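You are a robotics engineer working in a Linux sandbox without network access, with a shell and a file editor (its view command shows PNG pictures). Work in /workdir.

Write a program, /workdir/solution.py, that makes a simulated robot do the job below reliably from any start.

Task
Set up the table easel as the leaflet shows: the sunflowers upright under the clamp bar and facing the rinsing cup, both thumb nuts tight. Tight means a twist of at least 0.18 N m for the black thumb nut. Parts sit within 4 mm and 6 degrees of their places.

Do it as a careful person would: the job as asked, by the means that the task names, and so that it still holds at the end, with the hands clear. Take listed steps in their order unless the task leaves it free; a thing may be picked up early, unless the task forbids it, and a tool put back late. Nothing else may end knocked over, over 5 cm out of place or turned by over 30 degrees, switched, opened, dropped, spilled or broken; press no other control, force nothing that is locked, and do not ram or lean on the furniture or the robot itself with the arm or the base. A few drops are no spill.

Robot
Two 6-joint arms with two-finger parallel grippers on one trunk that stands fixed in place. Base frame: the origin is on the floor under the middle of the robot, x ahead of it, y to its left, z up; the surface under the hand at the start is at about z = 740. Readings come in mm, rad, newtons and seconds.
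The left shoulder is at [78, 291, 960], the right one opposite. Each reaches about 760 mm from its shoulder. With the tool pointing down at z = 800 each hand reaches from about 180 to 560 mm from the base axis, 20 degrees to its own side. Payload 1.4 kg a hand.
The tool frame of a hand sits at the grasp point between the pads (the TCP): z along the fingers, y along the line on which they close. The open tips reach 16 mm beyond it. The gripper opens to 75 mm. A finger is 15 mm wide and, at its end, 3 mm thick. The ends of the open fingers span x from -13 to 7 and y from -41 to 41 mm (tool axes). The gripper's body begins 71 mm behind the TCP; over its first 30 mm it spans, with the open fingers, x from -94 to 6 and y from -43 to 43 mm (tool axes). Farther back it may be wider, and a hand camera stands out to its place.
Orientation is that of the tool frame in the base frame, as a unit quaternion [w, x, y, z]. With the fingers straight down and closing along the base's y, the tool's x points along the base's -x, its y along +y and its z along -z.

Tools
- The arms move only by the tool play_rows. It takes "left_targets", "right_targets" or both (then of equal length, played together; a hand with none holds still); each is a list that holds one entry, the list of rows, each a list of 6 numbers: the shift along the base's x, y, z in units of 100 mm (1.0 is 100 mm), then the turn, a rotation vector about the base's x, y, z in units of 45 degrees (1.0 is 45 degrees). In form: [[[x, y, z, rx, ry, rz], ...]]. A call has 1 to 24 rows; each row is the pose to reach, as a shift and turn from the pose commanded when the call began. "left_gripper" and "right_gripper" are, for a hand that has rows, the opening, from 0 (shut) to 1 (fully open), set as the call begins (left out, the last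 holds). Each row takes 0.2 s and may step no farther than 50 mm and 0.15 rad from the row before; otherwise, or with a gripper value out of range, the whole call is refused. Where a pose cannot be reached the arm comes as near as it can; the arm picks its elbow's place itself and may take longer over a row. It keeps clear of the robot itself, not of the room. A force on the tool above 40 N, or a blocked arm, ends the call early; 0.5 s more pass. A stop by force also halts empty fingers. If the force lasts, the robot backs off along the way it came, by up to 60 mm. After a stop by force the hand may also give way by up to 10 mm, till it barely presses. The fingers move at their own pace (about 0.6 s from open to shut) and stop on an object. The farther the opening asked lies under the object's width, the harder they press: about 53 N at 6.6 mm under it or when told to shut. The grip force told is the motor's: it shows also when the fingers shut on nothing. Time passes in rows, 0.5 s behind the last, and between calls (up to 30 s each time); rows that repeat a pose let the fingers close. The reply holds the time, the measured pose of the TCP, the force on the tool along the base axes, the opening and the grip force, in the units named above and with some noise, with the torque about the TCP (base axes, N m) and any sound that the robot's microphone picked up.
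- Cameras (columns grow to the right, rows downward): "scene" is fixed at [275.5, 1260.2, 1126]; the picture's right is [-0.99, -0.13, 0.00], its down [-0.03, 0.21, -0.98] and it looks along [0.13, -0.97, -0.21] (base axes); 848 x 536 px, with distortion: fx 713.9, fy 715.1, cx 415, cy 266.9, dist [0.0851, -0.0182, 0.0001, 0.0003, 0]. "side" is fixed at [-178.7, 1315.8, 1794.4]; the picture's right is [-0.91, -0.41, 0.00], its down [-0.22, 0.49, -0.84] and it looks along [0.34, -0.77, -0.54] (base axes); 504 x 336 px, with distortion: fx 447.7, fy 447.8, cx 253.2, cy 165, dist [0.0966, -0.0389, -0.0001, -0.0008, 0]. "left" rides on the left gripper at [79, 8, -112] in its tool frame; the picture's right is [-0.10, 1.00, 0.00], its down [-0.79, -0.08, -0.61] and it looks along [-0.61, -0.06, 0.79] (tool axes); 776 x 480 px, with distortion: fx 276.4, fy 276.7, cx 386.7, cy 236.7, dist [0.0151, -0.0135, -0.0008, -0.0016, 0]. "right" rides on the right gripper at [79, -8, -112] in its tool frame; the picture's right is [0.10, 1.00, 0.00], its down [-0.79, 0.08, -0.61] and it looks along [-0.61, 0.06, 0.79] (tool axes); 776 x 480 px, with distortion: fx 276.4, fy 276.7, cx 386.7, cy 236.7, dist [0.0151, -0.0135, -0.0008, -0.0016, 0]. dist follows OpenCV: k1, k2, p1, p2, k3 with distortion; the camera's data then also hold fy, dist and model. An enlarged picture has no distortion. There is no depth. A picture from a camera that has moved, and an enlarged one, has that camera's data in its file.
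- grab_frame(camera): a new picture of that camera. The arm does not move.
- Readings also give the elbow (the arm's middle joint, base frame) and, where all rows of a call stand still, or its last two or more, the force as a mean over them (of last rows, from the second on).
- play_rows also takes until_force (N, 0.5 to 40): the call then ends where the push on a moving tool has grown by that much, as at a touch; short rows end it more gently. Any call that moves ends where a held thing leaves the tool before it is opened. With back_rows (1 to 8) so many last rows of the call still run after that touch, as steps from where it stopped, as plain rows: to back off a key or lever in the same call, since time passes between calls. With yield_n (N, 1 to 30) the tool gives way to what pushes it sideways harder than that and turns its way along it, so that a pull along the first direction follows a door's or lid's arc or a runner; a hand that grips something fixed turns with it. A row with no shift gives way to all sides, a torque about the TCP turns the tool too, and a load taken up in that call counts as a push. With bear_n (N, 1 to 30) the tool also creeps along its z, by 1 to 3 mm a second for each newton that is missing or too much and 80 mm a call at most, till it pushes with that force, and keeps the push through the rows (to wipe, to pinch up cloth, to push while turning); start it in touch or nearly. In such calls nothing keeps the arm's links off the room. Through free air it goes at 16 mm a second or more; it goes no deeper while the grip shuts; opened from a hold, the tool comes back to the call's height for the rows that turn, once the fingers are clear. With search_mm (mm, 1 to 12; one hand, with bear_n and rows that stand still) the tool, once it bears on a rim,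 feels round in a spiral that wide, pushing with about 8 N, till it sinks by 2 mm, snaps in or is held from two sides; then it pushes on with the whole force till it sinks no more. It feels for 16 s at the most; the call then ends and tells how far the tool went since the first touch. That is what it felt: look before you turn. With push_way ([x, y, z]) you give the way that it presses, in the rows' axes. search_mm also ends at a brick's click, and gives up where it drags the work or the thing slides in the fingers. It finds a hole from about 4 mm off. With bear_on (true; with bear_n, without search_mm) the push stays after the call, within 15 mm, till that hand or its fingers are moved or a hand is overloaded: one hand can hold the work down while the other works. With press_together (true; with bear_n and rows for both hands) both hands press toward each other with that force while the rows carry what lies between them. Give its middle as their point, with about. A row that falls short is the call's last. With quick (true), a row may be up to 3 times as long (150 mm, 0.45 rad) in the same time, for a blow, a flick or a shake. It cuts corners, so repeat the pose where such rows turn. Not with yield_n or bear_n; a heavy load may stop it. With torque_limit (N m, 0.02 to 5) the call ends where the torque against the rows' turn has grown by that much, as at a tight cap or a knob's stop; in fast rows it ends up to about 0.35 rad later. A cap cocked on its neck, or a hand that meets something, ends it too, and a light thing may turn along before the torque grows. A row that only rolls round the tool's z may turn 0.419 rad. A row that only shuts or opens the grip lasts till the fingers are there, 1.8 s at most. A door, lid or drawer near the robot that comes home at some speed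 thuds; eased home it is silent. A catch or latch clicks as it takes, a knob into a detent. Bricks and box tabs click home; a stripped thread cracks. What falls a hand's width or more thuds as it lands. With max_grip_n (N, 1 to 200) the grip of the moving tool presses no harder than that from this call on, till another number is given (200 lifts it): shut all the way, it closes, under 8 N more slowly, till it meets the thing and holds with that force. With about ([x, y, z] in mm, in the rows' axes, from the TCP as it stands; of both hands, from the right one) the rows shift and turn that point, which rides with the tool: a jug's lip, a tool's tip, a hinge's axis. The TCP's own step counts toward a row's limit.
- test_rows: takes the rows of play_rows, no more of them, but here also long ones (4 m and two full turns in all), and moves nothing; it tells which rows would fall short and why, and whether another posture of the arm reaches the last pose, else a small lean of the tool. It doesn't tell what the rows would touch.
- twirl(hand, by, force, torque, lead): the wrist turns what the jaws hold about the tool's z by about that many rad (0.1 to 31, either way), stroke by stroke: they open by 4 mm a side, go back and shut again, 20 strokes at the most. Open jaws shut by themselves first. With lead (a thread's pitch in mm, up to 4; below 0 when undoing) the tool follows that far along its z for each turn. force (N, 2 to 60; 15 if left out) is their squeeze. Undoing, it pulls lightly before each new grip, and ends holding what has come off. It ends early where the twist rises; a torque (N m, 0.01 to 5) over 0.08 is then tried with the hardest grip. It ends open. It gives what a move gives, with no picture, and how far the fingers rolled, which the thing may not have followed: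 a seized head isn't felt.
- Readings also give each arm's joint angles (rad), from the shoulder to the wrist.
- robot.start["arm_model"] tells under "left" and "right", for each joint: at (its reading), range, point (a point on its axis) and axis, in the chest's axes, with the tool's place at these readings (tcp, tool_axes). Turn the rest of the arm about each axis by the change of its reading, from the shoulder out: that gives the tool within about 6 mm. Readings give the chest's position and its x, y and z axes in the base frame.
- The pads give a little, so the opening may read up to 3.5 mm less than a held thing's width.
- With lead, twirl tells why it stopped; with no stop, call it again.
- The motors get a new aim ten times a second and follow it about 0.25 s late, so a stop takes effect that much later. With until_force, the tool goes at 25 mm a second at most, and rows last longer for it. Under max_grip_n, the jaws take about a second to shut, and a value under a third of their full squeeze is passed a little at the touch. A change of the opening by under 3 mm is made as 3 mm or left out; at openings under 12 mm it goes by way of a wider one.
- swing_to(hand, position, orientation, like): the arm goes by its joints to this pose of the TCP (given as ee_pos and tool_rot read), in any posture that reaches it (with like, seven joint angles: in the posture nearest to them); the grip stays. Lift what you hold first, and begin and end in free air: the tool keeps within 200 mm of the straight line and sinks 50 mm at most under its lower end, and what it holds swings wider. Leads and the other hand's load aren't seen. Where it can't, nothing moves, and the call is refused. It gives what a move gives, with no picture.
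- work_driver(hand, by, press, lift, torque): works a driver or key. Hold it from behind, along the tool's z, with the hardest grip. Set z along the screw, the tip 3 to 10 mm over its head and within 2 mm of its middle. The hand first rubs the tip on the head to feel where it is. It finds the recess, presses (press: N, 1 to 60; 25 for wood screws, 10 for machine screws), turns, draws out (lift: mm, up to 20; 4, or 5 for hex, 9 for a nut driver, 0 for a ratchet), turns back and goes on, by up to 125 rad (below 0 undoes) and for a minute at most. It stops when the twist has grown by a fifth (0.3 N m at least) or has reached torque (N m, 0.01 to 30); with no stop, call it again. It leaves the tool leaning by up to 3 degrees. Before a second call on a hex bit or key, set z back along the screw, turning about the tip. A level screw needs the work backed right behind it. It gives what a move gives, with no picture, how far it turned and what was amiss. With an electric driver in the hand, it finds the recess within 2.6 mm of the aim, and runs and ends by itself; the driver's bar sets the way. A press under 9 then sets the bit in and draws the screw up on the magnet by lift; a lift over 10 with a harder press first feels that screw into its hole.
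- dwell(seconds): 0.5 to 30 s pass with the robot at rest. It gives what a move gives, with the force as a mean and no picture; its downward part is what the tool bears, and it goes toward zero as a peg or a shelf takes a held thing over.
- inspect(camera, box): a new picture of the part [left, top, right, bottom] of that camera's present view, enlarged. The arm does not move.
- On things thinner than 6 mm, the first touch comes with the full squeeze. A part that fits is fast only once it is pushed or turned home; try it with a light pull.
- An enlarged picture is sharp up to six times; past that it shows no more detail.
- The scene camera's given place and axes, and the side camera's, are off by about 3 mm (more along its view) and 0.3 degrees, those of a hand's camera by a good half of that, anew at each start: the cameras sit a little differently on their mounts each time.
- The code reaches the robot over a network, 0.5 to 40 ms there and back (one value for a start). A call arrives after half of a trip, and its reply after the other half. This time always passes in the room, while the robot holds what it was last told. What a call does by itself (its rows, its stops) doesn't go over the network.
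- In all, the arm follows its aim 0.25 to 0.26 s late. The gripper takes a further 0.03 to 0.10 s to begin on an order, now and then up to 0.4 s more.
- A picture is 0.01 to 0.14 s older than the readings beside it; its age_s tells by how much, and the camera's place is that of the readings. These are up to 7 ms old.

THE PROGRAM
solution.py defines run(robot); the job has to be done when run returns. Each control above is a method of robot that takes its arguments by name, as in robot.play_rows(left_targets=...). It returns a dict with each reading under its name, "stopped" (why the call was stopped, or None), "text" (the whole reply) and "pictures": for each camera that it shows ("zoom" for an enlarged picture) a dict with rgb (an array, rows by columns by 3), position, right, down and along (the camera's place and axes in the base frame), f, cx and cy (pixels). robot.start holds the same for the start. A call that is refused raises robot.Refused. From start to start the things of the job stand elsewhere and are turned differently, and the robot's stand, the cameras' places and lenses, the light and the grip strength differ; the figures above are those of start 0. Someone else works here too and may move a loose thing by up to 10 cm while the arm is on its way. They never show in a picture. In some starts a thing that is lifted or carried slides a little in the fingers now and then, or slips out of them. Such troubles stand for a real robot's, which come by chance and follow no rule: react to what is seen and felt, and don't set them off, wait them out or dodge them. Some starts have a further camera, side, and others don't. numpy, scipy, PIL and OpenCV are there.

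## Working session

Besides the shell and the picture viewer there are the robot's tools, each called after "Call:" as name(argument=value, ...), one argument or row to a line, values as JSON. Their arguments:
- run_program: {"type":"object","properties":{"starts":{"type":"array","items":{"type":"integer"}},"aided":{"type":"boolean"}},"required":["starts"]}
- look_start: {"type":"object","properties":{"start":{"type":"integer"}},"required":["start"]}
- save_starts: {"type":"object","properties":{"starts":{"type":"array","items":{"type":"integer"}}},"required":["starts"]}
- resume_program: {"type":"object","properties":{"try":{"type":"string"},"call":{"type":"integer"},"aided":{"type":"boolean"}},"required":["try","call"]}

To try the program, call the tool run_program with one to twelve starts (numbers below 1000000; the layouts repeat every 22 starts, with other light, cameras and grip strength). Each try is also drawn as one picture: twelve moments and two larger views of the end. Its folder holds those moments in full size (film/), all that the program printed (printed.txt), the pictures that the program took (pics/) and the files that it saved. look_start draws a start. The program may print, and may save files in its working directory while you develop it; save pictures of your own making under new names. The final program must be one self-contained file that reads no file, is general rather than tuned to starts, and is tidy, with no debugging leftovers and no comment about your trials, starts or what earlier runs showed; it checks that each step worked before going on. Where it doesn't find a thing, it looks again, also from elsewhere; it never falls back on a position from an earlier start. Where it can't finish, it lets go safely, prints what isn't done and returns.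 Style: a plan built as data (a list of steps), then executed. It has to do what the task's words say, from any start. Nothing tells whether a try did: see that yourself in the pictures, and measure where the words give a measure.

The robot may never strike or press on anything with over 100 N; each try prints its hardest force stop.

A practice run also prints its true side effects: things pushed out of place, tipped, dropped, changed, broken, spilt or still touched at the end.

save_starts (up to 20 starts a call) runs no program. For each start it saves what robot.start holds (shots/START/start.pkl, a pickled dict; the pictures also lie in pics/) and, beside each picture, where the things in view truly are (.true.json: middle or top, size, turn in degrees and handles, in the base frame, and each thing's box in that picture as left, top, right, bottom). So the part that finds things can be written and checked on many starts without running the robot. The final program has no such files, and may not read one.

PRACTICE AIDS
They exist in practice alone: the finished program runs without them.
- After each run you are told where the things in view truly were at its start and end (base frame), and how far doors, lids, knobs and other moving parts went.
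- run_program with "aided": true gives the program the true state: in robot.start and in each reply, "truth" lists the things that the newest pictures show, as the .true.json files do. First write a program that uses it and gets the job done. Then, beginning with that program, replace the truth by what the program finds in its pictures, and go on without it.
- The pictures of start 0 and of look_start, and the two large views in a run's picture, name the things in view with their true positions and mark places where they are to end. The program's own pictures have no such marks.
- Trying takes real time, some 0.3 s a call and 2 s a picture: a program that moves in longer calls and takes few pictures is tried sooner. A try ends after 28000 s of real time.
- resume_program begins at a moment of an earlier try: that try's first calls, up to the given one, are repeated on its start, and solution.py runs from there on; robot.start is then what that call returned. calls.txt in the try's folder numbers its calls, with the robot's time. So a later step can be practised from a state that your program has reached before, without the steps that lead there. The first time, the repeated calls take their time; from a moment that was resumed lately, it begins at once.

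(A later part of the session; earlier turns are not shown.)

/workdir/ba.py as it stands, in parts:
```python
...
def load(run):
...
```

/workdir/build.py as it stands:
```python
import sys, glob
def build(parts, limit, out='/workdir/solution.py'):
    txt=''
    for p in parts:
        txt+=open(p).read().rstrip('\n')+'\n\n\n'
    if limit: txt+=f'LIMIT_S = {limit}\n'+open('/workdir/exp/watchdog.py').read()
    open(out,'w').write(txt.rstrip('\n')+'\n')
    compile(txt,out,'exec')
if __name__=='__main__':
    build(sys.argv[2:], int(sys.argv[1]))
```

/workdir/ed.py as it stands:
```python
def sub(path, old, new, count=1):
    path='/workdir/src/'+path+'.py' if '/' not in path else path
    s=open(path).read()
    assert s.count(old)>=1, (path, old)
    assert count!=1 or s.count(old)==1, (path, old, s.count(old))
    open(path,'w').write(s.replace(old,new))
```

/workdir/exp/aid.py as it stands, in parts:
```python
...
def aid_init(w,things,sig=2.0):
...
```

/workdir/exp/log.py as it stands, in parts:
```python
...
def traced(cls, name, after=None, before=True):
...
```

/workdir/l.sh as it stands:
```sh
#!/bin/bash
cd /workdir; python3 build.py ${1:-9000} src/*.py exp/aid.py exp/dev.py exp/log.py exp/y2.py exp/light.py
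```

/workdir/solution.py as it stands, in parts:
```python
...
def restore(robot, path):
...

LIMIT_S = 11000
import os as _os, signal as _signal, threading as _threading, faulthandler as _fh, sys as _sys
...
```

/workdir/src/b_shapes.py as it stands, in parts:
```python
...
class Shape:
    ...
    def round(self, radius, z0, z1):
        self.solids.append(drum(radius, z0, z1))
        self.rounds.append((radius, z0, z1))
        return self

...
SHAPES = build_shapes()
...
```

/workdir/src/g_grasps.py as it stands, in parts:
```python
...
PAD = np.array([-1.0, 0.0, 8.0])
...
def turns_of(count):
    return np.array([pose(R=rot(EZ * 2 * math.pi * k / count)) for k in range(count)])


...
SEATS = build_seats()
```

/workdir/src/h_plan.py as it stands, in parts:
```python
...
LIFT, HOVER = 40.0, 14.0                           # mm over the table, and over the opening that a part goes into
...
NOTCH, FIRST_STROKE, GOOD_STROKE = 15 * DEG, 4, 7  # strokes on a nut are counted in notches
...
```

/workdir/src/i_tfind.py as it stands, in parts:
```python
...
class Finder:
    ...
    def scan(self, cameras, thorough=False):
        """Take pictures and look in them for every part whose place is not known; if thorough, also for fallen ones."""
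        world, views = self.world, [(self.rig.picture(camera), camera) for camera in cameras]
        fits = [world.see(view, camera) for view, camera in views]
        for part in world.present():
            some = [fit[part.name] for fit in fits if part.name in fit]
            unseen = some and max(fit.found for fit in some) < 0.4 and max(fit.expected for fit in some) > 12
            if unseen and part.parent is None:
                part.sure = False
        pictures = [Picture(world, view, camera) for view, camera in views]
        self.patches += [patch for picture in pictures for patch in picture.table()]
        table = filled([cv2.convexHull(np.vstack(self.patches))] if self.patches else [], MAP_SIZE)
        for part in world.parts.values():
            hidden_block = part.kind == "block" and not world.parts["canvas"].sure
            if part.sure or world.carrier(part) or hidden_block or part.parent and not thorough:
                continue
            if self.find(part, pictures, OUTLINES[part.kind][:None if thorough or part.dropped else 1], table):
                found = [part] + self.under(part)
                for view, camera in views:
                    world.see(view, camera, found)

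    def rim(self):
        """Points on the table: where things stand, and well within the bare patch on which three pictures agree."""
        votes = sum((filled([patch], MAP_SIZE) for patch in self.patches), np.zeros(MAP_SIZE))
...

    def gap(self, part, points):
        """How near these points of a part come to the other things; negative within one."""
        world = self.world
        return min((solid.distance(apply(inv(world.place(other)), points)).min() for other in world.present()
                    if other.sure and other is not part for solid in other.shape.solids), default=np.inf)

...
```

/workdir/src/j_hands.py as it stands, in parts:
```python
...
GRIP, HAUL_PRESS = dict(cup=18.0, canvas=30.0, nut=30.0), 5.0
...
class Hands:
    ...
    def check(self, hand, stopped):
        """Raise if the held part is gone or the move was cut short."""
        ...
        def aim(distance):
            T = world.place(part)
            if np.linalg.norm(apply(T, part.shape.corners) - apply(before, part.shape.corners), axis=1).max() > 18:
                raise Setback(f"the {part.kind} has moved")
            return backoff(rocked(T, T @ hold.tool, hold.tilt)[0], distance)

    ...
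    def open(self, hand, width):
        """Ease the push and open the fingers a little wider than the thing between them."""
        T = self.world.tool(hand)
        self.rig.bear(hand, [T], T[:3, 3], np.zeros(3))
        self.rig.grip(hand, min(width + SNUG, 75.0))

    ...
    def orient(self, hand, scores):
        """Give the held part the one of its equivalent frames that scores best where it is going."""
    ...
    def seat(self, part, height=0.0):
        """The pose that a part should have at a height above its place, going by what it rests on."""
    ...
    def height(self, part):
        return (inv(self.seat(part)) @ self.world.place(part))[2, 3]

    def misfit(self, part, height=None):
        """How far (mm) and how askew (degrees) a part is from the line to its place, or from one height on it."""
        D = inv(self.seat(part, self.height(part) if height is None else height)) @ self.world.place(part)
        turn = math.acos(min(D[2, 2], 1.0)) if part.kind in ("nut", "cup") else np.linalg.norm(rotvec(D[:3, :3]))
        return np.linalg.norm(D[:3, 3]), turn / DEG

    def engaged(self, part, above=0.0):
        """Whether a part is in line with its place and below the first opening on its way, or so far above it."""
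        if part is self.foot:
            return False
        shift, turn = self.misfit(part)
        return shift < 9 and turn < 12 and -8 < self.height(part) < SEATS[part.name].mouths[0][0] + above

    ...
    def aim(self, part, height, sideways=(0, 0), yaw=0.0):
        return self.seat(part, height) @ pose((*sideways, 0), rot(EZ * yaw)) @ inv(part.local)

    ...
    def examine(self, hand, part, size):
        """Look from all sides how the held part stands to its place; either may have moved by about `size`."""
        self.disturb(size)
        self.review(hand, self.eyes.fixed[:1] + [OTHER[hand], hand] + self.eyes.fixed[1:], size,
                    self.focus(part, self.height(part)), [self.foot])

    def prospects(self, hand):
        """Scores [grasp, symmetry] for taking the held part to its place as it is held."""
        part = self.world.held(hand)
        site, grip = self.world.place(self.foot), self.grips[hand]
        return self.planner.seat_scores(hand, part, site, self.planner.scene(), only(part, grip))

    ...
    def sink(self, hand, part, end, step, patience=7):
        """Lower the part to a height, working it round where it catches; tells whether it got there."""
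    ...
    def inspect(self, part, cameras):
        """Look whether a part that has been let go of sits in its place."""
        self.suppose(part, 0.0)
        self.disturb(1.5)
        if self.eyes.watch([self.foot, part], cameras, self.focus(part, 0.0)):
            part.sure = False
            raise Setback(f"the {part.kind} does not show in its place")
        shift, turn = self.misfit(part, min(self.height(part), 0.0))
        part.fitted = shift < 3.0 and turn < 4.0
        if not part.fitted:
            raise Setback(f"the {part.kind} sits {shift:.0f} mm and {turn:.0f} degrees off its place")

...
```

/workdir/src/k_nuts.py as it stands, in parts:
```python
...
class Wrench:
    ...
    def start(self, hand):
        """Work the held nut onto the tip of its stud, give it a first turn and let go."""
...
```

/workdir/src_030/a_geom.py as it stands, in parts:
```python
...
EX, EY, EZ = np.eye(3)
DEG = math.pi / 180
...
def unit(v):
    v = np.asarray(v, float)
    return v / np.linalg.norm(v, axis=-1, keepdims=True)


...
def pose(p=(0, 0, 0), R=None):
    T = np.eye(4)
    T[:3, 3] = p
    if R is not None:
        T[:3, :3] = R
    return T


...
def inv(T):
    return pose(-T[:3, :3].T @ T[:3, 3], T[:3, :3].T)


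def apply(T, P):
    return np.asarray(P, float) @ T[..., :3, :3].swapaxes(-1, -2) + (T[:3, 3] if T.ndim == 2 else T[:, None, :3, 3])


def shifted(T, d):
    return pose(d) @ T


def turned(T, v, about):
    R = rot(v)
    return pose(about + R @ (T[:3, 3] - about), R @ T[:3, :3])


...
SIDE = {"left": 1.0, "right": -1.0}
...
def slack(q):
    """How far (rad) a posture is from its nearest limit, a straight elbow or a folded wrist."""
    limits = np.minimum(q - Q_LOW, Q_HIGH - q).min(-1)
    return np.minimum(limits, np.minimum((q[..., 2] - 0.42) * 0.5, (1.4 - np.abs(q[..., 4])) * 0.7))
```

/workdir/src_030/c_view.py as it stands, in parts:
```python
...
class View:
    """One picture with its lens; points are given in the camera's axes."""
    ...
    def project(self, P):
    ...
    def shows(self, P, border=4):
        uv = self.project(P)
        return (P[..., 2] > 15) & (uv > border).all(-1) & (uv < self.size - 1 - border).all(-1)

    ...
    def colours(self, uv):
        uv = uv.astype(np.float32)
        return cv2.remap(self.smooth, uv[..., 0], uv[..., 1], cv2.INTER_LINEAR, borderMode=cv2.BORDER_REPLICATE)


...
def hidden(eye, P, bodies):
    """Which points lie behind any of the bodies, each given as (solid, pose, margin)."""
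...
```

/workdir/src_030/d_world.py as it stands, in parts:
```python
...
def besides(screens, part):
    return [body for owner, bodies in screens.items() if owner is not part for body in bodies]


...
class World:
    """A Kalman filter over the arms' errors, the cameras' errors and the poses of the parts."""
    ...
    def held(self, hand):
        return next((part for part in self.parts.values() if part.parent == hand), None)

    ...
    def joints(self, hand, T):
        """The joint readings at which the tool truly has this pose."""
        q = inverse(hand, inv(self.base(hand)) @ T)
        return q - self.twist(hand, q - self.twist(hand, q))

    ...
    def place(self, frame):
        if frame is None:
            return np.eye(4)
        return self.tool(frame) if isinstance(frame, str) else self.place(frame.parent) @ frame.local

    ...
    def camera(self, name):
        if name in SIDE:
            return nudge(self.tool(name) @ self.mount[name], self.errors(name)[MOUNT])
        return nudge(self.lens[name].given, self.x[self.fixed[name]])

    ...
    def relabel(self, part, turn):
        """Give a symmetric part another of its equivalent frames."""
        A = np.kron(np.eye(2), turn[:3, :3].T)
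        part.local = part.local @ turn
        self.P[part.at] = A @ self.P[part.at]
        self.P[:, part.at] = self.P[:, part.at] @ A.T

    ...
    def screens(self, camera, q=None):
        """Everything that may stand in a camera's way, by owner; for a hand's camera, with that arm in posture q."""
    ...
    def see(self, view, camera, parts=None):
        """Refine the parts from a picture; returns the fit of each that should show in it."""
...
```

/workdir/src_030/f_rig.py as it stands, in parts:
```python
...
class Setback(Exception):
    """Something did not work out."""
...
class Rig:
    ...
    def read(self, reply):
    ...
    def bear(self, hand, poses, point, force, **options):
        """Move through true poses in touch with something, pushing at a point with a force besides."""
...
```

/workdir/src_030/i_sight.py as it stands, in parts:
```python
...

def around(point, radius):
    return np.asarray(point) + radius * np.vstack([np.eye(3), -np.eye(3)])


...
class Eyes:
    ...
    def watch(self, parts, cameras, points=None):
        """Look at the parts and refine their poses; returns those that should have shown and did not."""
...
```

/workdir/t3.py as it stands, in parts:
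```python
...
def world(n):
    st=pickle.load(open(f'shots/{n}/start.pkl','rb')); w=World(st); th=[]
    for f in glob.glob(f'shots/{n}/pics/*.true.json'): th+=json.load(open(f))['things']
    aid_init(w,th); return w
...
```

```bash
cd /workdir; sed -n 110,284p src/d_world.py; sed -n 1,110p src/c_view.py
```

```text
    def balls(self, hand, q=None, palm=True):
        """Centres and radii of balls that cover an arm."""
        q = self.q[hand] if q is None else q
        points, axes, T = chain(hand, q + self.twist(hand, q))
        centres, radii = arm_balls(points, axes)
        if palm:
            centres, radii = np.vstack([centres, apply(T, PALM_BALLS[:, :3])]), np.r_[radii, PALM_BALLS[:, 3]]
        return apply(self.base(hand), centres), radii

    def moved(self, hand, q):
        step = q - self.q[hand]
        self.q[hand] = q
        self.play[hand] = np.clip(self.play[hand] - step, -PLAY, PLAY)
        kept = np.exp(-np.maximum(np.abs(step) - 0.0012, 0) / 0.06 - max(np.linalg.norm(step) - 0.003, 0) / 0.3)
        i = np.arange(6) + self.arm[hand] + PASSING.start
        self.x[i] *= kept
        self.P[i] *= kept[:, None]
        self.P[:, i] *= kept
        self.P[i, i] += WOBBLE ** 2 * (1 - kept ** 2)

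    def flexed(self, hand, flex):
        """The links bend under a push by this much more than the joints read."""
        self.mistrust(hand, np.minimum(0.4 * np.abs(flex - self.flex[hand]), WOBBLE))
        self.flex[hand] = flex

    def mistrust(self, hand, sigma):
        """An arm's joints may be off by this much more."""
        i = np.arange(6) + self.arm[hand] + PASSING.start
        self.P[i, i] += np.square(sigma)

    # Frames: a hand's name, a part, or None for the room

    def place(self, frame):
        if frame is None:
            return np.eye(4)
        return self.tool(frame) if isinstance(frame, str) else self.place(frame.parent) @ frame.local

    def sensitivity(self, frame):
        if isinstance(frame, Part):
            J = self.sensitivity(frame.parent)
            J[:, frame.at] = carry(self.place(frame), frame.shape.middle)
            return J
        J = np.zeros((6, len(self.x)))
        if frame is not None:
            q, base = self.q[frame], self.base(frame)
            points, axes, _ = chain(frame, q + self.twist(frame, q))
            axes = axes @ base[:3, :3].T
            joints = np.vstack([np.cross(axes, PIVOT - apply(base, points)).T, axes.T])
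            J[:, self.arm[frame]:self.arm[frame] + 24] = np.hstack(
                [joints, joints * self.bends(q), joints, carry(base, arm_base(frame))])
        return J

    def camera(self, name):
        if name in SIDE:
            return nudge(self.tool(name) @ self.mount[name], self.errors(name)[MOUNT])
        return nudge(self.lens[name].given, self.x[self.fixed[name]])

    def camera_sensitivity(self, name):
        J = self.sensitivity(name if name in SIDE else None)
        at = slice(self.arm[name] + MOUNT.start, self.arm[name] + MOUNT.stop) if name in SIDE else self.fixed[name]
        J[:, at] = carry(self.camera(name))
        return J

    # Changing what is known

    def remember(self):
        return self.x.copy(), self.P.copy(), [part.local for part in self.parts.values()]

    def recall(self, memory):
        self.x, self.P = memory[0].copy(), memory[1].copy()
        for part, local in zip(self.parts.values(), memory[2]):
            part.local = local

    def put(self, part, parent, local, sigma):
        part.parent, part.local, part.sure, part.misses = parent, local, True, 0
        self.P[part.at] = self.P[:, part.at] = 0.0
        self.loosen(part, sigma)

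    def loosen(self, part, sigma, axes=None):
        """The part may have moved by sigma along and about the given axes (its own, if none are given)."""
        A = np.eye(6) if axes is None else np.linalg.solve(carry(self.place(part), part.shape.middle), carry(axes))
        self.P[part.at, part.at] += A @ np.diag(np.square(sigma)) @ A.T

    def sway(self, degrees):
        """Each post may have leaned by so much in its mortise, taking along all that is on it."""
        A = np.zeros((len(self.x), 2, 2))
        for part in self.present():
            if part.parent is self.parts["foot"] and part.kind != "cup":
                x, _, z = apply(part.local, part.shape.middle) - (BEAM_TOP - MORTISE / 2) * EZ
                bar = part.kind not in ("post", "nut")
                for k, side in enumerate(np.array([-0.5, 0.5]) / POST_X):
                    share = 0.5 + side * x
                    moves = np.array([[-z * share * EY, share * EX - bar * side * z * EZ],
                                      [z * share * EX, (not bar) * share * EY]])
                    A[part.at, k] = (moves @ part.local[:3, :3]).reshape(2, 6).T
        A = A.reshape(-1, 4) * degrees * DEG
        self.P += A @ A.T

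    def attach(self, part, parent):
        T = self.place(part)
        A = np.eye(len(self.x))
        change = self.sensitivity(part.parent) - self.sensitivity(parent)
        A[part.at] += np.linalg.solve(carry(T, part.shape.middle), change)
        self.P = A @ self.P @ A.T
        part.parent, part.local = parent, inv(self.place(parent)) @ T

    def relabel(self, part, turn):
        """Give a symmetric part another of its equivalent frames."""
        A = np.kron(np.eye(2), turn[:3, :3].T)
        part.local = part.local @ turn
        self.P[part.at] = A @ self.P[part.at]
        self.P[:, part.at] = self.P[:, part.at] @ A.T

    def learn(self, J, information, pull):
        PJ = self.P @ J.T
        gain = PJ @ np.linalg.inv(np.eye(len(J)) + information @ J @ PJ)
        dx = gain @ pull
        self.P -= gain @ information @ PJ.T
        self.P = (self.P + self.P.T) / 2
        self.x[:72] += dx[:72]
        for part in self.present():
            part.local = nudge(part.local, dx[part.at], part.shape.middle)

    def assume(self, part, frame, local, axes, sigma):
        """Take in that a part has this pose in a frame, to within sigma along and about the given axes."""
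        J = np.linalg.solve(carry(axes), self.sensitivity(part) - self.sensitivity(frame))
        D = inv(axes) @ self.place(frame) @ local @ inv(self.place(part)) @ axes
        self.learn(J, np.diag(sigma ** -2.0), np.r_[D[:3, 3], rotvec(D[:3, :3])] / sigma ** 2)

    # Pictures

    def arm_bodies(self, hand, q=None, margin=6.0, opening=None):
        q = self.q[hand] if q is None else q
        T, half = self.tool(hand, q), (self.opening[hand] if opening is None else opening) / 2
        bodies = [(FINGERS[s], T @ pose((0, s * half, 0)), margin / 3) for s in (-1, 1)]
        bodies += [(solid, T, margin) for solid in PALM]
        return bodies + [(BALL, pose(c), r) for c, r in zip(*self.balls(hand, q, palm=False))]

    def screens(self, camera, q=None):
        """Everything that may stand in a camera's way, by owner; for a hand's camera, with that arm in posture q."""
        bodies = {part: [(solid, T, -0.6) for T in [self.place(part)] for solid in part.shape.solids]
                  for part in self.present() if part.sure}
        for hand in SIDE:
            arm = self.arm_bodies(hand, q if hand == camera else None)
            bodies[hand] = arm[:4] + arm[6:] if hand == camera else arm
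        return {**bodies, None: [(CHEST, np.eye(4), 5.0)]}

    def fit(self, view, camera, part, screens=None, spread=None):
        T = self.place(part)
        J = np.linalg.solve(carry(pose(apply(T, part.shape.middle))),
                            self.sensitivity(part) - self.camera_sensitivity(camera))
        spread = J @ self.P @ J.T if spread is None else spread
        bodies = besides(screens or self.screens(camera), part)
        return J, align(view, self.camera(camera), part.shape, T, spread, bodies)

    def take_in(self, part, J, fit):
        floor = np.diag((doubt(1.0, 0.3) if part.kind == "leaflet" else doubt(0.08, 0.04)) ** 2)
        trust = 0.3 if part.kind in ("leaflet", "canvas") else 1.0
        soften = np.linalg.inv(np.eye(6) + fit.information @ floor) * trust
        self.learn(J, soften @ fit.information, soften @ fit.pull)

    def see(self, view, camera, parts=None):
        """Refine the parts from a picture; returns the fit of each that should show in it."""
        result, screens = {}, self.screens(camera)
        for part in parts or sorted(self.present(), key=lambda p: (p.shape.wood_below < 0, -p.shape.radius)):
            J, fit = self.fit(view, camera, part, screens) if part.sure else (None, None)
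            if fit is None:
                continue
            result[part.name] = fit
            if fit.found > SEEN:
                self.take_in(part, J, fit)
                if np.abs(fit.error[:3]).max() > 1.0:
                    screens = self.screens(camera)
        return result
# ---------------------------------------------------------------- pictures

Fit = namedtuple("Fit", "error information pull found expected support")


class View:
    """One picture with its lens; points are given in the camera's axes."""

    def __init__(self, picture):
        axes = np.column_stack([picture["right"], picture["down"], picture["along"]])
        u, _, vt = np.linalg.svd(axes)
        self.given = pose(picture["position"], u @ vt)
        self.f = np.array([picture["f"], picture.get("fy", picture["f"])], float)
        self.centre = np.array([picture["cx"], picture["cy"]], float)
        self.dist = np.asarray(picture.get("dist", np.zeros(5)), float)
        self.rgb = np.ascontiguousarray(picture["rgb"], np.uint8)
        self.size = np.array(self.rgb.shape[1::-1])
        self.smooth = cv2.GaussianBlur(self.rgb.astype(np.float32), (0, 0), 0.8)

    def project(self, P):
        z = np.maximum(P[..., 2], 1.0)
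        x, y = np.clip(P[..., 0] / z, -2.2, 2.2), np.clip(P[..., 1] / z, -2.2, 2.2)
        k1, k2, p1, p2, k3 = self.dist
        r2 = np.minimum(x * x + y * y, 3.6)
        k = 1 + r2 * (k1 + r2 * (k2 + r2 * k3))
        u = x * k + 2 * p1 * x * y + p2 * (r2 + 2 * x * x)
        v = y * k + 2 * p2 * x * y + p1 * (r2 + 2 * y * y)
        return np.stack([u, v], -1) * self.f + self.centre

    def shows(self, P, border=4):
        uv = self.project(P)
        return (P[..., 2] > 15) & (uv > border).all(-1) & (uv < self.size - 1 - border).all(-1)

    def box(self, P):
        """The part of the picture that takes in the points, or None if they lie outside it."""
        if not self.shows(P, -20).any():
            return None
        uv = np.clip(self.project(P[P[:, 2] > 15]), 0, self.size)
        lo, hi = uv.min(0), uv.max(0)
        size = self.size * np.clip(((hi - lo) / self.size).max(), 1 / 6, 1.0)
        corner = np.clip((lo + hi - size) / 2, 0, self.size - size)
        return [int(v) for v in np.r_[corner, corner + size]]

    def enlarged(self, box):
        """The lens of an enlarged picture of this box, without its pixels."""
        view, zoom = copy.copy(self), self.size[0] / (box[2] - box[0])
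        view.f, view.centre = self.f * zoom, (self.centre - box[:2]) * zoom
        return view

    def colours(self, uv):
        uv = uv.astype(np.float32)
        return cv2.remap(self.smooth, uv[..., 0], uv[..., 1], cv2.INTER_LINEAR, borderMode=cv2.BORDER_REPLICATE)


def redness(rgb):
    return np.log((rgb[..., 0] + 6.0) / (rgb[..., 1] + 6.0))


def hidden(eye, P, bodies):
    """Which points lie behind any of the bodies, each given as (solid, pose, margin)."""
    out = np.zeros(len(P), bool)
    if not len(P):
        return out
    sight = unit(P - eye)
    for solid, T, grow in bodies:
        c = apply(T, solid.middle) - eye
        near = (c @ c - (sight @ c) ** 2 < (solid.radius + abs(grow)) ** 2) & ~out
        if near.any():
            back = inv(T)
            out[near] = solid.hides(apply(back, eye), apply(back, P[near]), grow)
    return out


class Edges:
    """The edge points of a part that a picture should show."""

    def __init__(self, view, camera, shape, T, bodies):
        eye = camera[:3, 3]
        rows, f1, f2 = shape.edges(apply(inv(T), eye))
        W = apply(T, rows[:, :3])
        W[np.abs(W[:, 2] - TABLE) < 0.45, 2] += 0.3
        P = apply(inv(camera), W)
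        turn = camera[:3, :3].T @ T[:3, :3]
        uv = view.project(P)
        along = view.project(P + 0.5 * rows[:, 3:6] @ turn.T) - uv
        length = np.linalg.norm(along, axis=1) + 1e-9
        scale = view.f[0] / np.maximum(P[:, 2], 1.0)
        grazing = (rows[:, 12] == OUTER) & (np.minimum(f1, f2) > 0) & (np.minimum(f1, f2) < 0.08)
        keep = view.shows(P) & (length > 0.12 * scale) & ~grazing
        keep[keep] = ~hidden(eye, W[keep], bodies + [(solid, T, -0.6) for solid in shape.solids])
        cells = np.column_stack([rows[:, 13], uv // 4])[keep]
        index = np.flatnonzero(keep)[np.sort(np.unique(cells, axis=0, return_index=True)[1])]
        rows, f1, f2, P = rows[index], f1[index], f2[index], P[index]
        self.view, self.wooden, self.edge = view, rows[:, 2] < shape.wood_below, rows[:, 13].astype(int)
        self.uv, self.along, self.scale = uv[index], along[index] / length[index, None], scale[index]
        self.normal = np.column_stack([self.along[:, 1], -self.along[:, 0]])
        outward = view.project(P + 0.3 * (rows[:, 6:9] + rows[:, 9:12]) @ turn.T) - self.uv
        self.normal *= np.where((outward * self.normal).sum(1) < 0, -1.0, 1.0)[:, None]
        self.outline = (rows[:, 12] == OUTER) & (np.minimum(f1, f2) < 0)
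        self.inner = rows[:, 12] == RIM
        n = self.normal * view.f / P[:, 2:]
        g = np.column_stack([n, -(n * P[:, :2]).sum(1) / P[:, 2]]) @ camera[:3, :3].T
        self.gradient = np.hstack([g, np.cross(W[index] - apply(T, shape.middle), g)])
        self.noise = np.hypot(0.35, 0.17 * self.scale)
        count = np.bincount(self.edge)[self.edge] if len(index) else np.zeros(0)
        self.share = 1.0 / (1.0 + count / 4.0)

    def __len__(self):
        return len(self.uv)
```

```bash
cd /workdir; ls shots | tr '\n' ' '; ls shots/0 shots/0/pics; cat > t63.py <<'E'
import glob,json,pickle,sys,re,os
import numpy as np
from PIL import Image
src=''.join(open(f).read()+'\n\n' for f in sorted(glob.glob('src/*.py')))+open('exp/aid.py').read()
exec(src)
def feats(world,part,view,camera):
    T,C=world.place(part),world.camera(camera)
    eye=apply(inv(T),C[:3,3])-part.shape.middle
    W=apply(T,np.array([(x,7.5*np.sign(eye[1]),z) for x in range(-70,71,10) for z in range(30,116,10)],float))
    P=apply(inv(C),W)
    ok=view.shows(P)&~hidden(C[:3,3],W,besides(world.screens(camera),part))
    if ok.mean()<0.3: return None
    rgb=view.colours(view.project(P[ok])[None])[0]+6
    b=np.log(rgb[:,2]/rgb[:,0])
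    return eye[1]<0, abs(unit(eye)[1]), ok.mean(), np.percentile(b,[10,25,50,75,90])
rows=[]
for d in sorted(glob.glob('shots/*'),key=lambda d:int(d.split('/')[1])):
    s=pickle.load(open(d+'/start.pkl','rb')); w=World(s); things=[]
    for f in glob.glob(d+'/pics/*.true.json'):
        j=json.load(open(f)); things+=j if isinstance(j,list) else j.get('things',[])
    try: aid_init(w,things)
    except Exception as e: print(d,e); continue
    for c,p in s['pictures'].items():
        r=feats(w,w.parts['canvas'],View(p),c)
        if r: rows.append((r[0],r[1],r[2],r[3],d,c))
for r in sorted(rows,key=lambda r:(r[0],r[1])):
    if not r[0] or r[3][4]-r[3][0]<0.6 or r[1]<0.2: print('front' if r[0] else 'back ',f'{r[1]:.2f} {r[2]:.2f}',r[3].round(2),r[4][6:],r[5])
print(len(rows))
E
python3 t63.py | cut -c1-100 | tail -70
```

```text
0 1 10 11 12 13 14 15 16 17 18 19 2 20 21 3 4 5 6 7 8 9 shots/0:
pics
start.pkl

shots/0/pics:
000_left.json
000_left.png
000_left.true.json
000_right.json
000_right.png
000_right.true.json
000_scene.json
000_scene.png
000_scene.true.json
000_side.json
000_side.png
000_side.true.json
back  0.02 1.00 [-0.22 -0.2  -0.18 -0.1  -0.08] 20 scene
back  0.04 1.00 [-0.18 -0.17 -0.16 -0.14 -0.14] 13 scene
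back  0.05 1.00 [-0.19 -0.16 -0.12 -0.04  0.  ] 12 side
back  0.06 1.00 [-0.3  -0.27 -0.24 -0.19 -0.15] 1 scene
back  0.09 0.48 [0.06 0.06 0.07 0.08 0.08] 7 left
back  0.14 0.68 [-0.69 -0.68 -0.67 -0.65 -0.62] 15 left
back  0.21 1.00 [-0.32 -0.27 -0.26 -0.25 -0.2 ] 6 scene
back  0.24 1.00 [-0.2  -0.17 -0.16 -0.16 -0.16] 14 side
back  0.26 1.00 [-0.25 -0.16 -0.14 -0.13 -0.12] 5 side
back  0.27 1.00 [-0.3  -0.2  -0.18 -0.17 -0.16] 17 side
back  0.62 1.00 [-0.28 -0.26 -0.25 -0.25 -0.24] 15 scene
back  0.62 1.00 [-0.23 -0.22 -0.21 -0.19 -0.18] 7 scene
front 0.10 1.00 [-0.07 -0.04  0.05  0.11  0.17] 21 side
front 0.10 1.00 [-0.18 -0.11 -0.03  0.05  0.15] 3 side
front 0.14 1.00 [-0.73 -0.71 -0.68  0.05  0.07] 15 right
65
```

```bash
cd /workdir; cat > e3.py <<'E'
from ed import sub
sub('i_sight', '''def around(point, radius):''', '''def facing(world, canvas, views):
    """How many more pictures show colours on the canvas's front, or none on its back, than the other way round."""
    T, votes = world.place(canvas), 0
    for view, camera in views:
        C = world.camera(camera)
        side = unit(apply(inv(T), C[:3, 3]) - canvas.shape.middle)[1]
        W = apply(T, [(x, math.copysign(7.5, side), z) for x in range(-70, 71, 10) for z in range(30, 111, 10)])
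        P = apply(inv(C), W)
        shown = view.shows(P) & ~hidden(C[:3, 3], W, besides(world.screens(camera), canvas))
        if abs(side) > 0.22 and shown.mean() > 0.6:
            red, _, blue = view.colours(view.project(P[shown])[None])[0].T + 6.0
            painted = np.ptp(np.percentile(np.log(blue / red), (10, 90))) > 0.4
            votes += 1 if painted == (side < 0) else -1
    return votes


def around(point, radius):''')
sub('i_tfind', '''                    world.see(view, camera, found)
''', '''                    world.see(view, camera, found)
                if part.kind == "canvas":
                    self.face(part, views)
''')
sub('i_tfind', '''    def gap(self, part, points):''', '''    def face(self, canvas, views):
        """Make the painted side the canvas's front; it does not count as found until one of its faces has shown."""
        votes = facing(self.world, canvas, views)
        if votes < 0:
            self.world.relabel(canvas, turns_of(2)[1])
        canvas.sure = votes != 0

    def gap(self, part, points):''')
sub('j_hands', '''        shift, turn = self.misfit(part, min(self.height(part), 0.0))
''', '''        if part.kind == "canvas" and facing(self.world, part, self.eyes.views) < 0:
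            raise Setback("the sunflowers face away from the cup's recess")
        shift, turn = self.misfit(part, min(self.height(part), 0.0))
''')
E
python3 e3.py; ./l.sh 11000; cat t51.py; head -c 600 runs/034_start59/pics/003_scene.json; head -12 runs/034_start59/calls.txt | cut -c1-150; grep -n "def \|sky\|paint" mock.py | head -50
```

```text
import sys,re,glob,os
# call number -> picture file, by order of picture-taking calls
run=sys.argv[1]; a,b=int(sys.argv[2]),int(sys.argv[3])
calls=[l.split() for l in open(f'runs/{run}/calls.txt')]
pc=[int(c[0]) for c in calls if c[-1] in('grab_frame','inspect')]
pics=sorted(glob.glob(f'runs/{run}/pics/*.png'),key=lambda f:int(os.path.basename(f).split('_')[0]))
pics=[p for p in pics if not os.path.basename(p).startswith('000')]
print(len(pc),len(pics),file=sys.stderr)
print(' '.join(p for c,p in zip(pc,pics) if a<=c<=b))
{"position": [608.9, 437.9, 1520.9], "right": [-0.9267, 0.3759, 0.0], "down": [0.2756, 0.6793, -0.6802], "along": [-0.2557, -0.6303, -0.7331], "f": 459.1, "cx": 415.0, "cy": 266.9, "fy": 459.9, "dist": [0.0851, -0.0182, 0.0001, 0.0003, 0], "model": "radial", "age_s": 0.041}1 1.6 s grab_frame
2 1.6 s grab_frame
3 1.6 s grab_frame
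4 1.7 s grab_frame
5 3.9 s inspect
6 5.1 s inspect
7 6.1 s inspect
8 7.3 s inspect
9 8.6 s inspect
10 9.9 s inspect
11 11.0 s inspect
12 12.1 s inspect
7:    def shut(self,part,hold,*a): WIDTH[0]=hold.width-0.8; return _shut(self,part,hold,*a)
9:    def scan(self,*a):
15:    def draw(self,hand,*a):
18:def leaflet(w):
28:def jitter(w):
41:    def __init__(s,n):
48:    def play_rows(s,**k):
57:    def adopt(s,rig):
60:    def dwell(s,**k): return dict(s.r)
61:    def pic(s,c): p=dict(s.start['pictures'][c]); p['rgb']=p['rgb']*0; return p
62:    def grab_frame(s,camera): s.n+=1; return dict(pictures={camera:s.pic(camera)})
63:    def inspect(s,camera,box): s.n+=1; return dict(pictures={'zoom':s.pic(camera)})
```

```bash
cd /workdir; cat > t64.py <<'E'
import glob,json,pickle,sys,re,os
import numpy as np
from PIL import Image
src=open('solution.py').read().split('LIMIT_S = ')[0]
exec(src)
class R: start={}
def views_before(run,n,count):
    calls=[l.split() for l in open(f'{run}/calls.txt')]
    pc=[int(c[0]) for c in calls if c[-1] in('grab_frame','inspect')]
    pics=sorted(glob.glob(f'{run}/pics/*.png'),key=lambda f:int(os.path.basename(f).split('_')[0]))
    pics=[p for p in pics if not os.path.basename(p).startswith('000')]
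    out=[]
    for c,p in zip(pc,pics):
        if c<=n: out.append((c,p))
    return out[-count:]
def load(p,w):
    j=json.load(open(p[:-4]+'.json')); j['rgb']=np.array(Image.open(p).convert('RGB')); v=View(j)
    cam=min(w.lens,key=lambda c:np.linalg.norm(w.camera(c)[:3,3]-v.given[:3,3]))
    return v,cam
for run in sorted(glob.glob('runs/02[48]_*')+glob.glob('runs/03[04]_*')):
    out=[]
    for snap,cnt in (('step00',4),('step07',3)):
        if not os.path.exists(f'{run}/{snap}.pkl'): continue
        try: job,k=restore(R,f'{run}/{snap}.pkl')
        except Exception as e: out.append(repr(e)[:40]); continue
        w=job.world; vs=[load(p,w) for c,p in views_before(run,job.rig.robot.n,cnt)]
        out.append(snap+' '+' '.join(f'{c}:{facing(w,w.parts["canvas"],[(v,c)])}' for v,c in vs))
    print(run[5:],' | '.join(out))
E
python3 t64.py 2>&1 | tail -45
```

```text
024_start24 step00  | step07 
024_start25 step00  | step07 
024_start26 step00  | step07 
024_start27 step00  | step07 
024_start28 step00  | step07 
024_start29 step00  | step07 
024_start30 step00 
024_start31 step00  | step07 
024_start32 step00  | step07 
024_start33 step00  | step07 
024_start34 step00  | step07 
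024_start35 step00  | step07 
028_start37 step00 left:1 right:0 scene:1 side:1 | step07 scene:0 left:1 right:0
028_start38 step00 left:1 right:1 scene:1 side:1 | step07 scene:0 left:1 right:0
028_start43 step00 left:1 right:1 scene:1 side:1 | step07 scene:0 left:1 right:0
028_start44 step00 left:0 right:0 scene:1 side:1 | step07 scene:0 right:1 left:0
028_start45 step00 left:1 right:1 scene:1 side:1 | step07 scene:1 left:0 right:0
030_start100 step00 left:1 right:1 scene:1 side:1 | step07 scene:1 left:1 right:0
030_start101 step00 left:1 right:1 scene:1 side:1 | step07 scene:0 left:1 right:0
030_start102 step00 left:1 right:1 scene:1 side:1 | step07 scene:0 left:1 right:0
030_start103 step00 left:1 right:0 scene:1 side:1 | step07 scene:0 left:1 right:0
030_start104 step00 left:1 right:1 scene:1 side:1 | step07 scene:0 left:1 right:0
030_start105 step00 left:0 right:1 scene:1 side:1 | step07 scene:0 left:1 right:0
030_start106 step00 left:1 right:1 scene:1 side:1 | step07 scene:0 left:0 right:0
030_start107 step00 left:1 right:1 scene:1 side:0 | step07 scene:0 left:1 right:0
030_start108 step00 left:0 right:1 scene:1 side:0 | step07 scene:0 left:0 right:0
030_start109 step00 left:1 right:1 scene:1 side:1
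030_start110 step00 left:0 right:0 scene:1 side:0 | step07 scene:0 left:1 right:0
030_start111 step00 left:1 right:1 scene:1 side:0 | step07 scene:0 left:1 right:0
034_start48 step00 left:1 right:1 scene:1 side:1 | step07 scene:1 left:0 right:0
034_start49 step00 left:1 right:1 scene:1 side:1
034_start50 step00 left:0 right:1 scene:1 side:0 | step07 scene:1 left:1 right:0
034_start51 step00 left:0 right:1 scene:1 side:1 | step07 scene:0 right:1 left:0
034_start52 step00 right:1 scene:1 side:1 right:0
034_start53 step00 left:1 right:1 scene:1 side:1 | step07 scene:0 left:1 right:0
034_start54 step00 left:1 right:1 scene:1 side:1 | step07 scene:0 right:1 left:0
034_start55 step00 left:1 right:1 scene:1 side:0 | step07 scene:0 left:1 right:0
034_start56 step00 left:1 right:1 scene:1 side:1 | step07 scene:0 left:1 right:0
034_start57 step00 left:1 right:1 scene:1 side:1 | step07 scene:1 left:1 right:0
034_start58 step00 left:1 right:1 scene:1 side:1 | step07 scene:0 left:1 right:0
034_start59 step00 left:-1 right:0 scene:-1 side:0 | step07 scene:-1 left:-1 right:0
```

```bash
cd /workdir; cat > e3.py <<'E'
from ed import sub
sub('i_tfind', "        canvas.sure = votes != 0\n", "        canvas.sure, canvas.last = votes != 0, canvas.local[:3, 3]\n")
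sub('h_plan', 'Hold = namedtuple("Hold", "hand index tool width tilt score")', 'Hold = namedtuple("Hold", "hand index tool width tilt score slant", defaults=[0.0])')
sub('h_plan', '''def headroom(tilt):''', '''def slants(part):
    return np.array((0, 4, -4, 8, -8, 12, -12, 16, -16) if part.kind == "canvas" else (0,)) * DEG


def slanted(angle, inset):
    """The pose of a canvas that stands on one corner, with that corner so far in from its place."""
    side = np.sign(angle) * EX
    return turned(pose(-inset * side), angle * EY, (SHAPES["canvas"].hi[0] - inset) * side)


def headroom(tilt):''')
sub('j_hands', '''        T = site @ shifted(seat.pose, height * EZ)
''', '''        slant = self.grips[part.parent].slant if part.parent in SIDE else 0.0
        T = site @ shifted(seat.pose, height * EZ) @ slanted(slant, 4.0)
''')
sub('j_hands', '''        if not self.engaged(part):
            return False
        mouth = min''', '''        if not self.engaged(part) or self.misfit(part)[0] > ASKEW:
            return False
        mouth = min''')
sub('j_hands', '''GRIP, HAUL_PRESS = dict(cup=18.0, canvas=30.0, nut=30.0), 5.0
''', '''GRIP, HAUL_PRESS = dict(cup=18.0, canvas=30.0, nut=30.0), 5.0
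ASKEW = 5.0  # mm off the line to its place, at which a part is not in its opening but beside it
''')
sub('j_hands', '''    def bring(self, hand):
        """Carry the held part over its place, with the other hand's camera set to watch."""
        world, part = self.world, self.world.held(hand)
        self.orient(hand, self.prospects(hand))
        top, turns = SEATS[part.name].mouths[0][0], (0.0, 0.5, 1.0) if part.kind == "nut" else (0.0,)
        down = world.joints(hand, np.array([self.aim(part, top + HOVER), self.aim(part, top / 2)]
                                           + [self.aim(part, 0.0, yaw=-turn * FIRST_STROKE * NOTCH) for turn in turns]))
        if slack(down).min() < 0:
''', '''    def descent(self, hand, slant):
        """Postures on the held part's way down, if from now on it is to go in at this slant."""
        part, self.grips[hand] = self.world.held(hand), self.grips[hand]._replace(slant=slant)
        top, turns = SEATS[part.name].mouths[0][0], (0.0, 0.5, 1.0) if part.kind == "nut" else (0.0,)
        poses = [self.aim(part, top + HOVER), self.aim(part, top / 2)]
        poses += [self.aim(part, 0.0, yaw=-turn * FIRST_STROKE * NOTCH) for turn in turns]
        return self.world.joints(hand, np.array(poses))

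    def way_down(self, hand):
        """The held part's descent; a canvas that has swung too far for the wrist to follow goes in corner first."""
        options = slants(self.world.held(hand))
        return self.descent(hand, max(options, key=lambda slant: min(slack(self.descent(hand, slant)).min(), 0.015)))

    def bring(self, hand):
        """Carry the held part over its place, with the other hand's camera set to watch."""
        world, part = self.world, self.world.held(hand)
        self.orient(hand, self.prospects(hand))
        top, down = SEATS[part.name].mouths[0][0], self.way_down(hand)
        if slack(down).min() < 0:
''')
sub('j_hands', '''                lowest = self.height(part)
        return False
''', '''                lowest = self.height(part)
                if self.misfit(part)[0] > ASKEW:
                    break
        return False

    def right(self, hand, part):
        """Swing a part that stands on one corner upright between the pads, by taking the pads round that corner."""
        slant, tool, pad = self.grips[hand].slant, self.world.tool(hand), apply(inv(part.local), PAD)
        self.grips[hand] = self.grips[hand]._replace(slant=0.0)
        spots = [apply(self.seat(part) @ slanted(angle, 0.0), pad) for angle in np.linspace(slant, 0.0, 7)[1:]]
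        poses = [shifted(tool, spot - apply(tool, PAD)) for spot in spots]
        self.check(hand, self.rig.bear(hand, poses, spots[-1], -3.0 * EZ))
        part.local = part.local @ turned(np.eye(4), -slant * EY, pad)
        self.examine(hand, part, 3.0)
''')
sub('j_hands', '''        if not self.sink(hand, part, 0, 10.0):
''', '''        if self.grips[hand].slant and self.sink(hand, part, 0, 10.0):
            self.right(hand, part)
        if not self.sink(hand, part, 0, 10.0):
''')
sub('j_hands', '''        top = SEATS[part.name].mouths[0][0] + HOVER
''', '''        top = SEATS[part.name].mouths[0][0] + HOVER
        self.way_down(hand)
''')
E
python3 e3.py; grep -n "def slack" -A12 src/a_geom.py; grep -n "def turned" -A5 src/a_geom.py; grep -n "^288 \|^289 " runs/034_start52/calls.txt; cat resume.txt
```

```text
158:def slack(q):
159-    """How far (rad) a posture is from its nearest limit, a straight elbow or a folded wrist."""
160-    limits = np.minimum(q - Q_LOW, Q_HIGH - q).min(-1)
161-    return np.minimum(limits, np.minimum((q[..., 2] - 0.42) * 0.5, (1.4 - np.abs(q[..., 4])) * 0.7))
70:def turned(T, v, about):
71-    R = rot(v)
72-    return pose(about + R @ (T[:3, 3] - about), R @ T[:3, :3])
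73-
74-
75-def yaw_of(T):
288:288 294.1 s inspect
289:289 295.4 s play_rows
/workdir/runs/030_start101/step09.pkl+nut1 453 nut2
/workdir/runs/030_start109/step05.pkl+ledge 288 canvas
/workdir/runs/030_start111/step07.pkl 542 head
```

```bash
cd /workdir; for s in 52 56 58; do n=$(grep "saved over_canvas" runs/034_start$s/log.txt | head -1 | awk '{print $NF}'); echo $s $(grep "^$n " runs/034_start$s/calls.txt); done
cat > exp/slant.py <<'E'
_slants = slants
_run_s = run
def run(robot):
    global slants
    forced = {l.split()[0]: float(l.split()[1]) for l in open('/workdir/slant.txt') if l.strip()}
    for t, a in forced.items():
        if abs(float(t) - robot.start['time']) < 0.5: slants = lambda p, a=a: np.array([a * DEG if p.kind == 'canvas' else 0.0])
    _run_s(robot)
traced(Hands, 'right'); traced(Hands, 'way_down', lambda s, r, h: print('   slant', s.grips[h].slant / DEG, 'slack', slack(r).min()), False)
E
```

```text
52 288 294.1 s inspect
56 281 329.5 s inspect
58 247 268.2 s inspect
```

```bash
cd /workdir; cat > resume.txt <<'E'
/workdir/runs/034_start52/over_canvas.pkl 294.1 head
/workdir/runs/034_start56/over_canvas.pkl 329.5 head
/workdir/runs/034_start58/over_canvas.pkl 268.2 head
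E
printf '329.5 10\n268.2 -14\n' > slant.txt
python3 build.py 3000 src/*.py exp/aid.py exp/dev.py exp/log.py exp/y2.py exp/light.py exp/slant.py
```

```text
(no output)
```

Call:
resume_program(
  try="034_start52",
  call=288,
)

```text
start 52: the program ran to its end; ended at 367 s after 86 calls; force stops 0; side effects: none; picture: runs/035_start52/film.png
truly, at the start (base frame, mm): easel foot middle [536.0, -32.0, 760.0], turned 77.0 degrees; easel upright middle [449.0, 125.0, 747.0], turned -90.0 degrees; easel upright middle [445.0, 187.0, 747.0], turned -82.0 degrees; easel ledge middle [339.0, -190.0, 753.0], turned -77.0 degrees; sunflower canvas middle [575.0, -308.0, 811.0], turned -92.0 degrees; dark clamp bar middle [377.0, -444.0, 749.0], turned -59.0 degrees; easel head bar middle [505.0, 453.0, 747.0], turned 29.0 degrees; rinsing cup middle [636.0, 223.0, 765.0], turned 164.0 degrees; black thumb nut middle [432.0, 359.0, 747.0], turned -6.0 degrees; black thumb nut middle [334.0, 322.0, 747.0], turned 107.0 degrees
truly, at the end (base frame, mm): easel foot middle [387.0, 95.0, 760.0], turned 102.0 degrees; easel upright middle [352.0, 149.0, 874.0], turned -78.0 degrees; easel upright middle [376.0, 31.0, 874.0], turned -78.0 degrees; easel ledge middle [374.0, 93.0, 819.0], turned 102.0 degrees; sunflower canvas middle [385.0, 96.0, 882.0], turned 102.0 degrees; dark clamp bar middle [377.0, 93.0, 949.0], turned 102.0 degrees; easel head bar middle [505.0, 453.0, 747.0], turned 29.0 degrees; rinsing cup middle [636.0, 223.0, 765.0], turned 164.0 degrees; black thumb nut middle [432.0, 359.0, 747.0], turned -6.0 degrees; black thumb nut middle [334.0, 322.0, 747.0], turned 107.0 degrees
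done | 0 setbacks []
```

Call:
resume_program(
  try="034_start56",
  call=281,
)

```text
start 56: the program ran to its end; ended at 411 s after 89 calls; force stops 0; side effects: none; picture: runs/036_start56/film.png
truly, at the start (base frame, mm): easel foot middle [510.0, -119.0, 760.0], turned -120.0 degrees; easel upright middle [494.0, 68.0, 747.0], turned -89.0 degrees; easel upright middle [483.0, 143.0, 747.0], turned -89.0 degrees; easel ledge middle [397.0, -421.0, 753.0], turned -80.0 degrees; sunflower canvas middle [637.0, -415.0, 811.0], turned -78.0 degrees; dark clamp bar middle [530.0, -393.0, 749.0], turned -89.0 degrees; easel head bar middle [519.0, 209.0, 747.0], turned 4.0 degrees; rinsing cup middle [675.0, 223.0, 765.0], turned -152.0 degrees; black thumb nut middle [467.0, 276.0, 747.0], turned -144.0 degrees; black thumb nut middle [373.0, 213.0, 747.0], turned -158.0 degrees; black rim ring middle [420.0, 750.0, 748.0], turned -90.0 degrees
truly, at the end (base frame, mm): easel foot middle [375.0, -6.0, 760.0], turned 89.0 degrees; easel upright middle [350.0, -65.0, 874.0], turned -91.0 degrees; easel upright middle [353.0, 55.0, 874.0], turned -91.0 degrees; easel ledge middle [362.0, -5.0, 819.0], turned 89.0 degrees; sunflower canvas middle [374.0, -6.0, 882.0], turned 89.0 degrees; dark clamp bar middle [365.0, -5.0, 949.0], turned 89.0 degrees; easel head bar middle [519.0, 209.0, 747.0], turned 4.0 degrees; rinsing cup middle [675.0, 223.0, 765.0], turned -152.0 degrees; black thumb nut middle [467.0, 276.0, 747.0], turned -144.0 degrees; black thumb nut middle [373.0, 213.0, 747.0], turned -158.0 degrees
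done | 0 setbacks []
```

```bash
cd /workdir; for r in 035_start52 036_start56; do f=runs/$r/log.txt; n=$(grep -n "===== .*clamp" $f | cut -d: -f1); head -$n $f | grep -v " see " | cut -c1-175; done
```

```text
===== [288 294s 226r] stand the canvas in the ledge
[288 294s 226r] bring right
   slant 0.0 slack 0.2113344905233536
[289 296s 227r] station left canvas arr(3, 6)
   inhand [ 1.4  -0.02 -2.39] [ 0.07  0.03 -0.15] foot [363.9   90.75] 101.8 h 44.1 d [ 0.18 -1.57] r [-0.2   0.23  0.12] 
## saved over_canvas at call 294
[294 297s 231r] align right canvas 14.80 0.70
   inhand [ 1.44 -0.04 -2.38] [ 0.06  0.15 -0.12] foot [363.88  90.74] 101.9 h 20.0 d [-0.7   1.59] r [0.04 0.09 0.  ] F [
     settle 0.65 h 19.1 d [0.28 0.52] r [-0.01  0.02 -0.07] F [-5.8 -5.2 -3.8] M [ 0.03 -0.04 -0.05]
[303 302s 236r] sink right canvas 17.80 10.00
     bear 2 -0N h 19.1 d [ 0.46 -0.04] r [-0.04 -0.17  0.16] F [6.7 5.5 1.3] M [-0.06 -0.02 -0.02]
     bear 9 1N h 12.1 d [-1.26  0.08] r [0.48 0.33 0.13] F [-7.9 -7.3 -3.9] M [ 0.03 -0.07 -0.06]
[305 305s 239r] sink right canvas 9.80 2.50
     bear 2 -0N h 7.2 d [-2.57  1.19] r [ 0.59  0.57 -0.02] F [3.  1.6 0.3] M [-0.05  0.09  0.04]
[306 306s 240r] sink right canvas 0 10.00
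     bear 2 -0N h 6.4 d [-0.8   0.09] r [-0.07  0.1   0.01] F [8.2 6.1 4.9] M [-0.3   0.   -0.03]
     bear 9 1N h 4.5 d [ 0.35 -1.05] r [-0.22 -0.09  0.06] F [-8.5 -8.1 -2.5] M [ 0.09 -0.1  -0.08]
     bear 2 -0N h 5.1 d [ 0.92 -1.94] r [-0.48 -0.28 -0.02] F [10.   8.9  4. ] M [-0.22  0.03  0.06]
     bear 9 1N h 5.1 d [ 1.44 -1.34] r [-0.4  -0.38  0.06] F [-1.  -0.4  0.4] M [ 0.03 -0.02 -0.05]
   inhand [ 4.24 -0.05 -0.67] [-0.01  0.54 -0.1 ] foot [363.91  90.87] 101.9 h 0.9 d [ 0.69 -0.21] r [-0.06  0.06  0.23] F
     bear 2 4N h -0.2 d [ 1.87 -0.53] r [-0.1 -0.2  0.3] F [-0.5 -0.4  6.4] M [-0.17 -0.01  0.06]
[315 314s 252r] release right foot
     bear 1 -0N h -1.1 d [1.19 0.1 ] r [ 0.09 -0.08  0.26] F [-7.7 -7.2 -1.4] M [ 0.03 -0.07 -0.02]
     grip 29 -> 28.6 0.1N t 316.3
   SEATED canvas [0.93 0.16] [  0.87 -21.37  77.36] rot [ 1.68 -0.01  0.02] sd [0.33 0.38 0.29] [0.19 0.19 0.12]
## saved step07 at call 321
===== [321 318s 258r] slide the clamp bar onto the canvas
===== [281 329s 238r] stand the canvas in the ledge
[281 329s 238r] bring right
   slant 10.0 slack 0.16560712213910112
[281 329s 238r] park left
[284 336s 243r] station left canvas arr(3, 6)
   inhand [-4.51 -0.05 -4.14] [0.34 0.2  0.04] foot [345.55  -1.79] 88.7 h 48.7 d [2.06 0.56] r [ 0.15 -0.57  0.15] F 
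## saved over_canvas at call 289
[289 340s 250r] align right canvas 14.80 0.70
   inhand [-4.76 -0.05 -4.23] [0.28 0.26 0.06] foot [345.54  -1.87] 88.7 h 23.1 d [-0.34  1.03] r [-0.08  0.17  0.23] 
     settle 0.62 h 18.2 d [0.16 0.58] r [ 0.01 -0.04 -0.1 ] F [-1.8 -0.4 -1.7] M [0.05 0.01 0.  ]
[296 344s 255r] sink right canvas 17.80 10.00
[296 344s 255r] sink right canvas 9.80 2.50
     bear 2 -0N h 16.9 d [ 0.17 -1.5 ] r [-0.3  -0.05 -0.19] F [4.  3.4 1.4] M [ 0.06  0.07 -0.01]
     bear 2 -0N h 13.4 d [ 0.43 -1.32] r [-0.15 -0.15  0.03] F [ 0.3  1.  -2.2] M [-0.03 -0.07 -0.09]
     bear 2 -0N h 11.7 d [ 0.42 -1.  ] r [-0.28 -0.07 -0.03] F [3.4 3.6 1.3] M [-0.01  0.06  0.06]
     bear 2 -0N h 10.6 d [ 0.33 -1.03] r [-0.23 -0.08 -0.04] F [ 0.2  1.3 -2.2] M [ 0.02 -0.03  0.01]
     bear 2 -0N h 10.4 d [ 0.68 -0.37] r [-0.03 -0.21 -0.08] F [-0.2  0.9 -0.3] M [-0.03 -0.03 -0.01]
[301 348s 260r] sink right canvas 0 10.00
     bear 2 -0N h 1.4 d [ 0.44 -0.24] r [ 0.02 -0.13 -0.06] F [5.7 3.9 2.1] M [ 0.02  0.04 -0.04]
     bear 2 -0N h 0.6 d [0.3  0.11] r [-0.19 -0.22 -0.04] F [ 0.  -1.1 -0.8] M [ 0.02  0.06 -0.01]
[303 350s 262r] right right canvas
     bear 6 3N h 9.8 d [-11.18  -2.88] r [-1.27  8.42 -0.11] F [4.2 3.5 5.6] M [-0.06  0.07 -0.1 ]
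   inhand [-4.59 -0.05 -4.33] [ 0.09 -3.88 -0.02] foot [345.52  -1.93] 88.8 h 8.0 d [-3.16 -0.93] r [-1.38  4.45  0.1 ] F
[308 352s 267r] sink right canvas 0 10.00
     bear 2 -0N h 0.2 d [-0.43  0.33] r [ 0.32  0.17 -0.14] F [1.8 2.1 5.6] M [-0.09  0.04 -0.01]
     bear 2 4N h 1.0 d [ 0.2  -0.18] r [ 0.16  0.01 -0.13] F [ 3.8  2.  10.4] M [-0.06  0.13 -0.02]
[310 354s 270r] release right foot
     bear 1 -0N h 0.3 d [-0.34  0.18] r [ 0.22  0.1  -0.13] F [-1.4 -1.4  2.2] M [ 0.05 -0.02 -0.03]
     grip 29 -> 28.5 0.1N t 355.8
   SEATED canvas [1.63 0.31] [ -0.4  -21.35  77.75] rot [1.64 0.17 0.03] sd [0.51 0.46 0.41] [0.19 0.24 0.2 ]
## saved step07 at call 316
===== [316 357s 275r] slide the clamp bar onto the canvas
```

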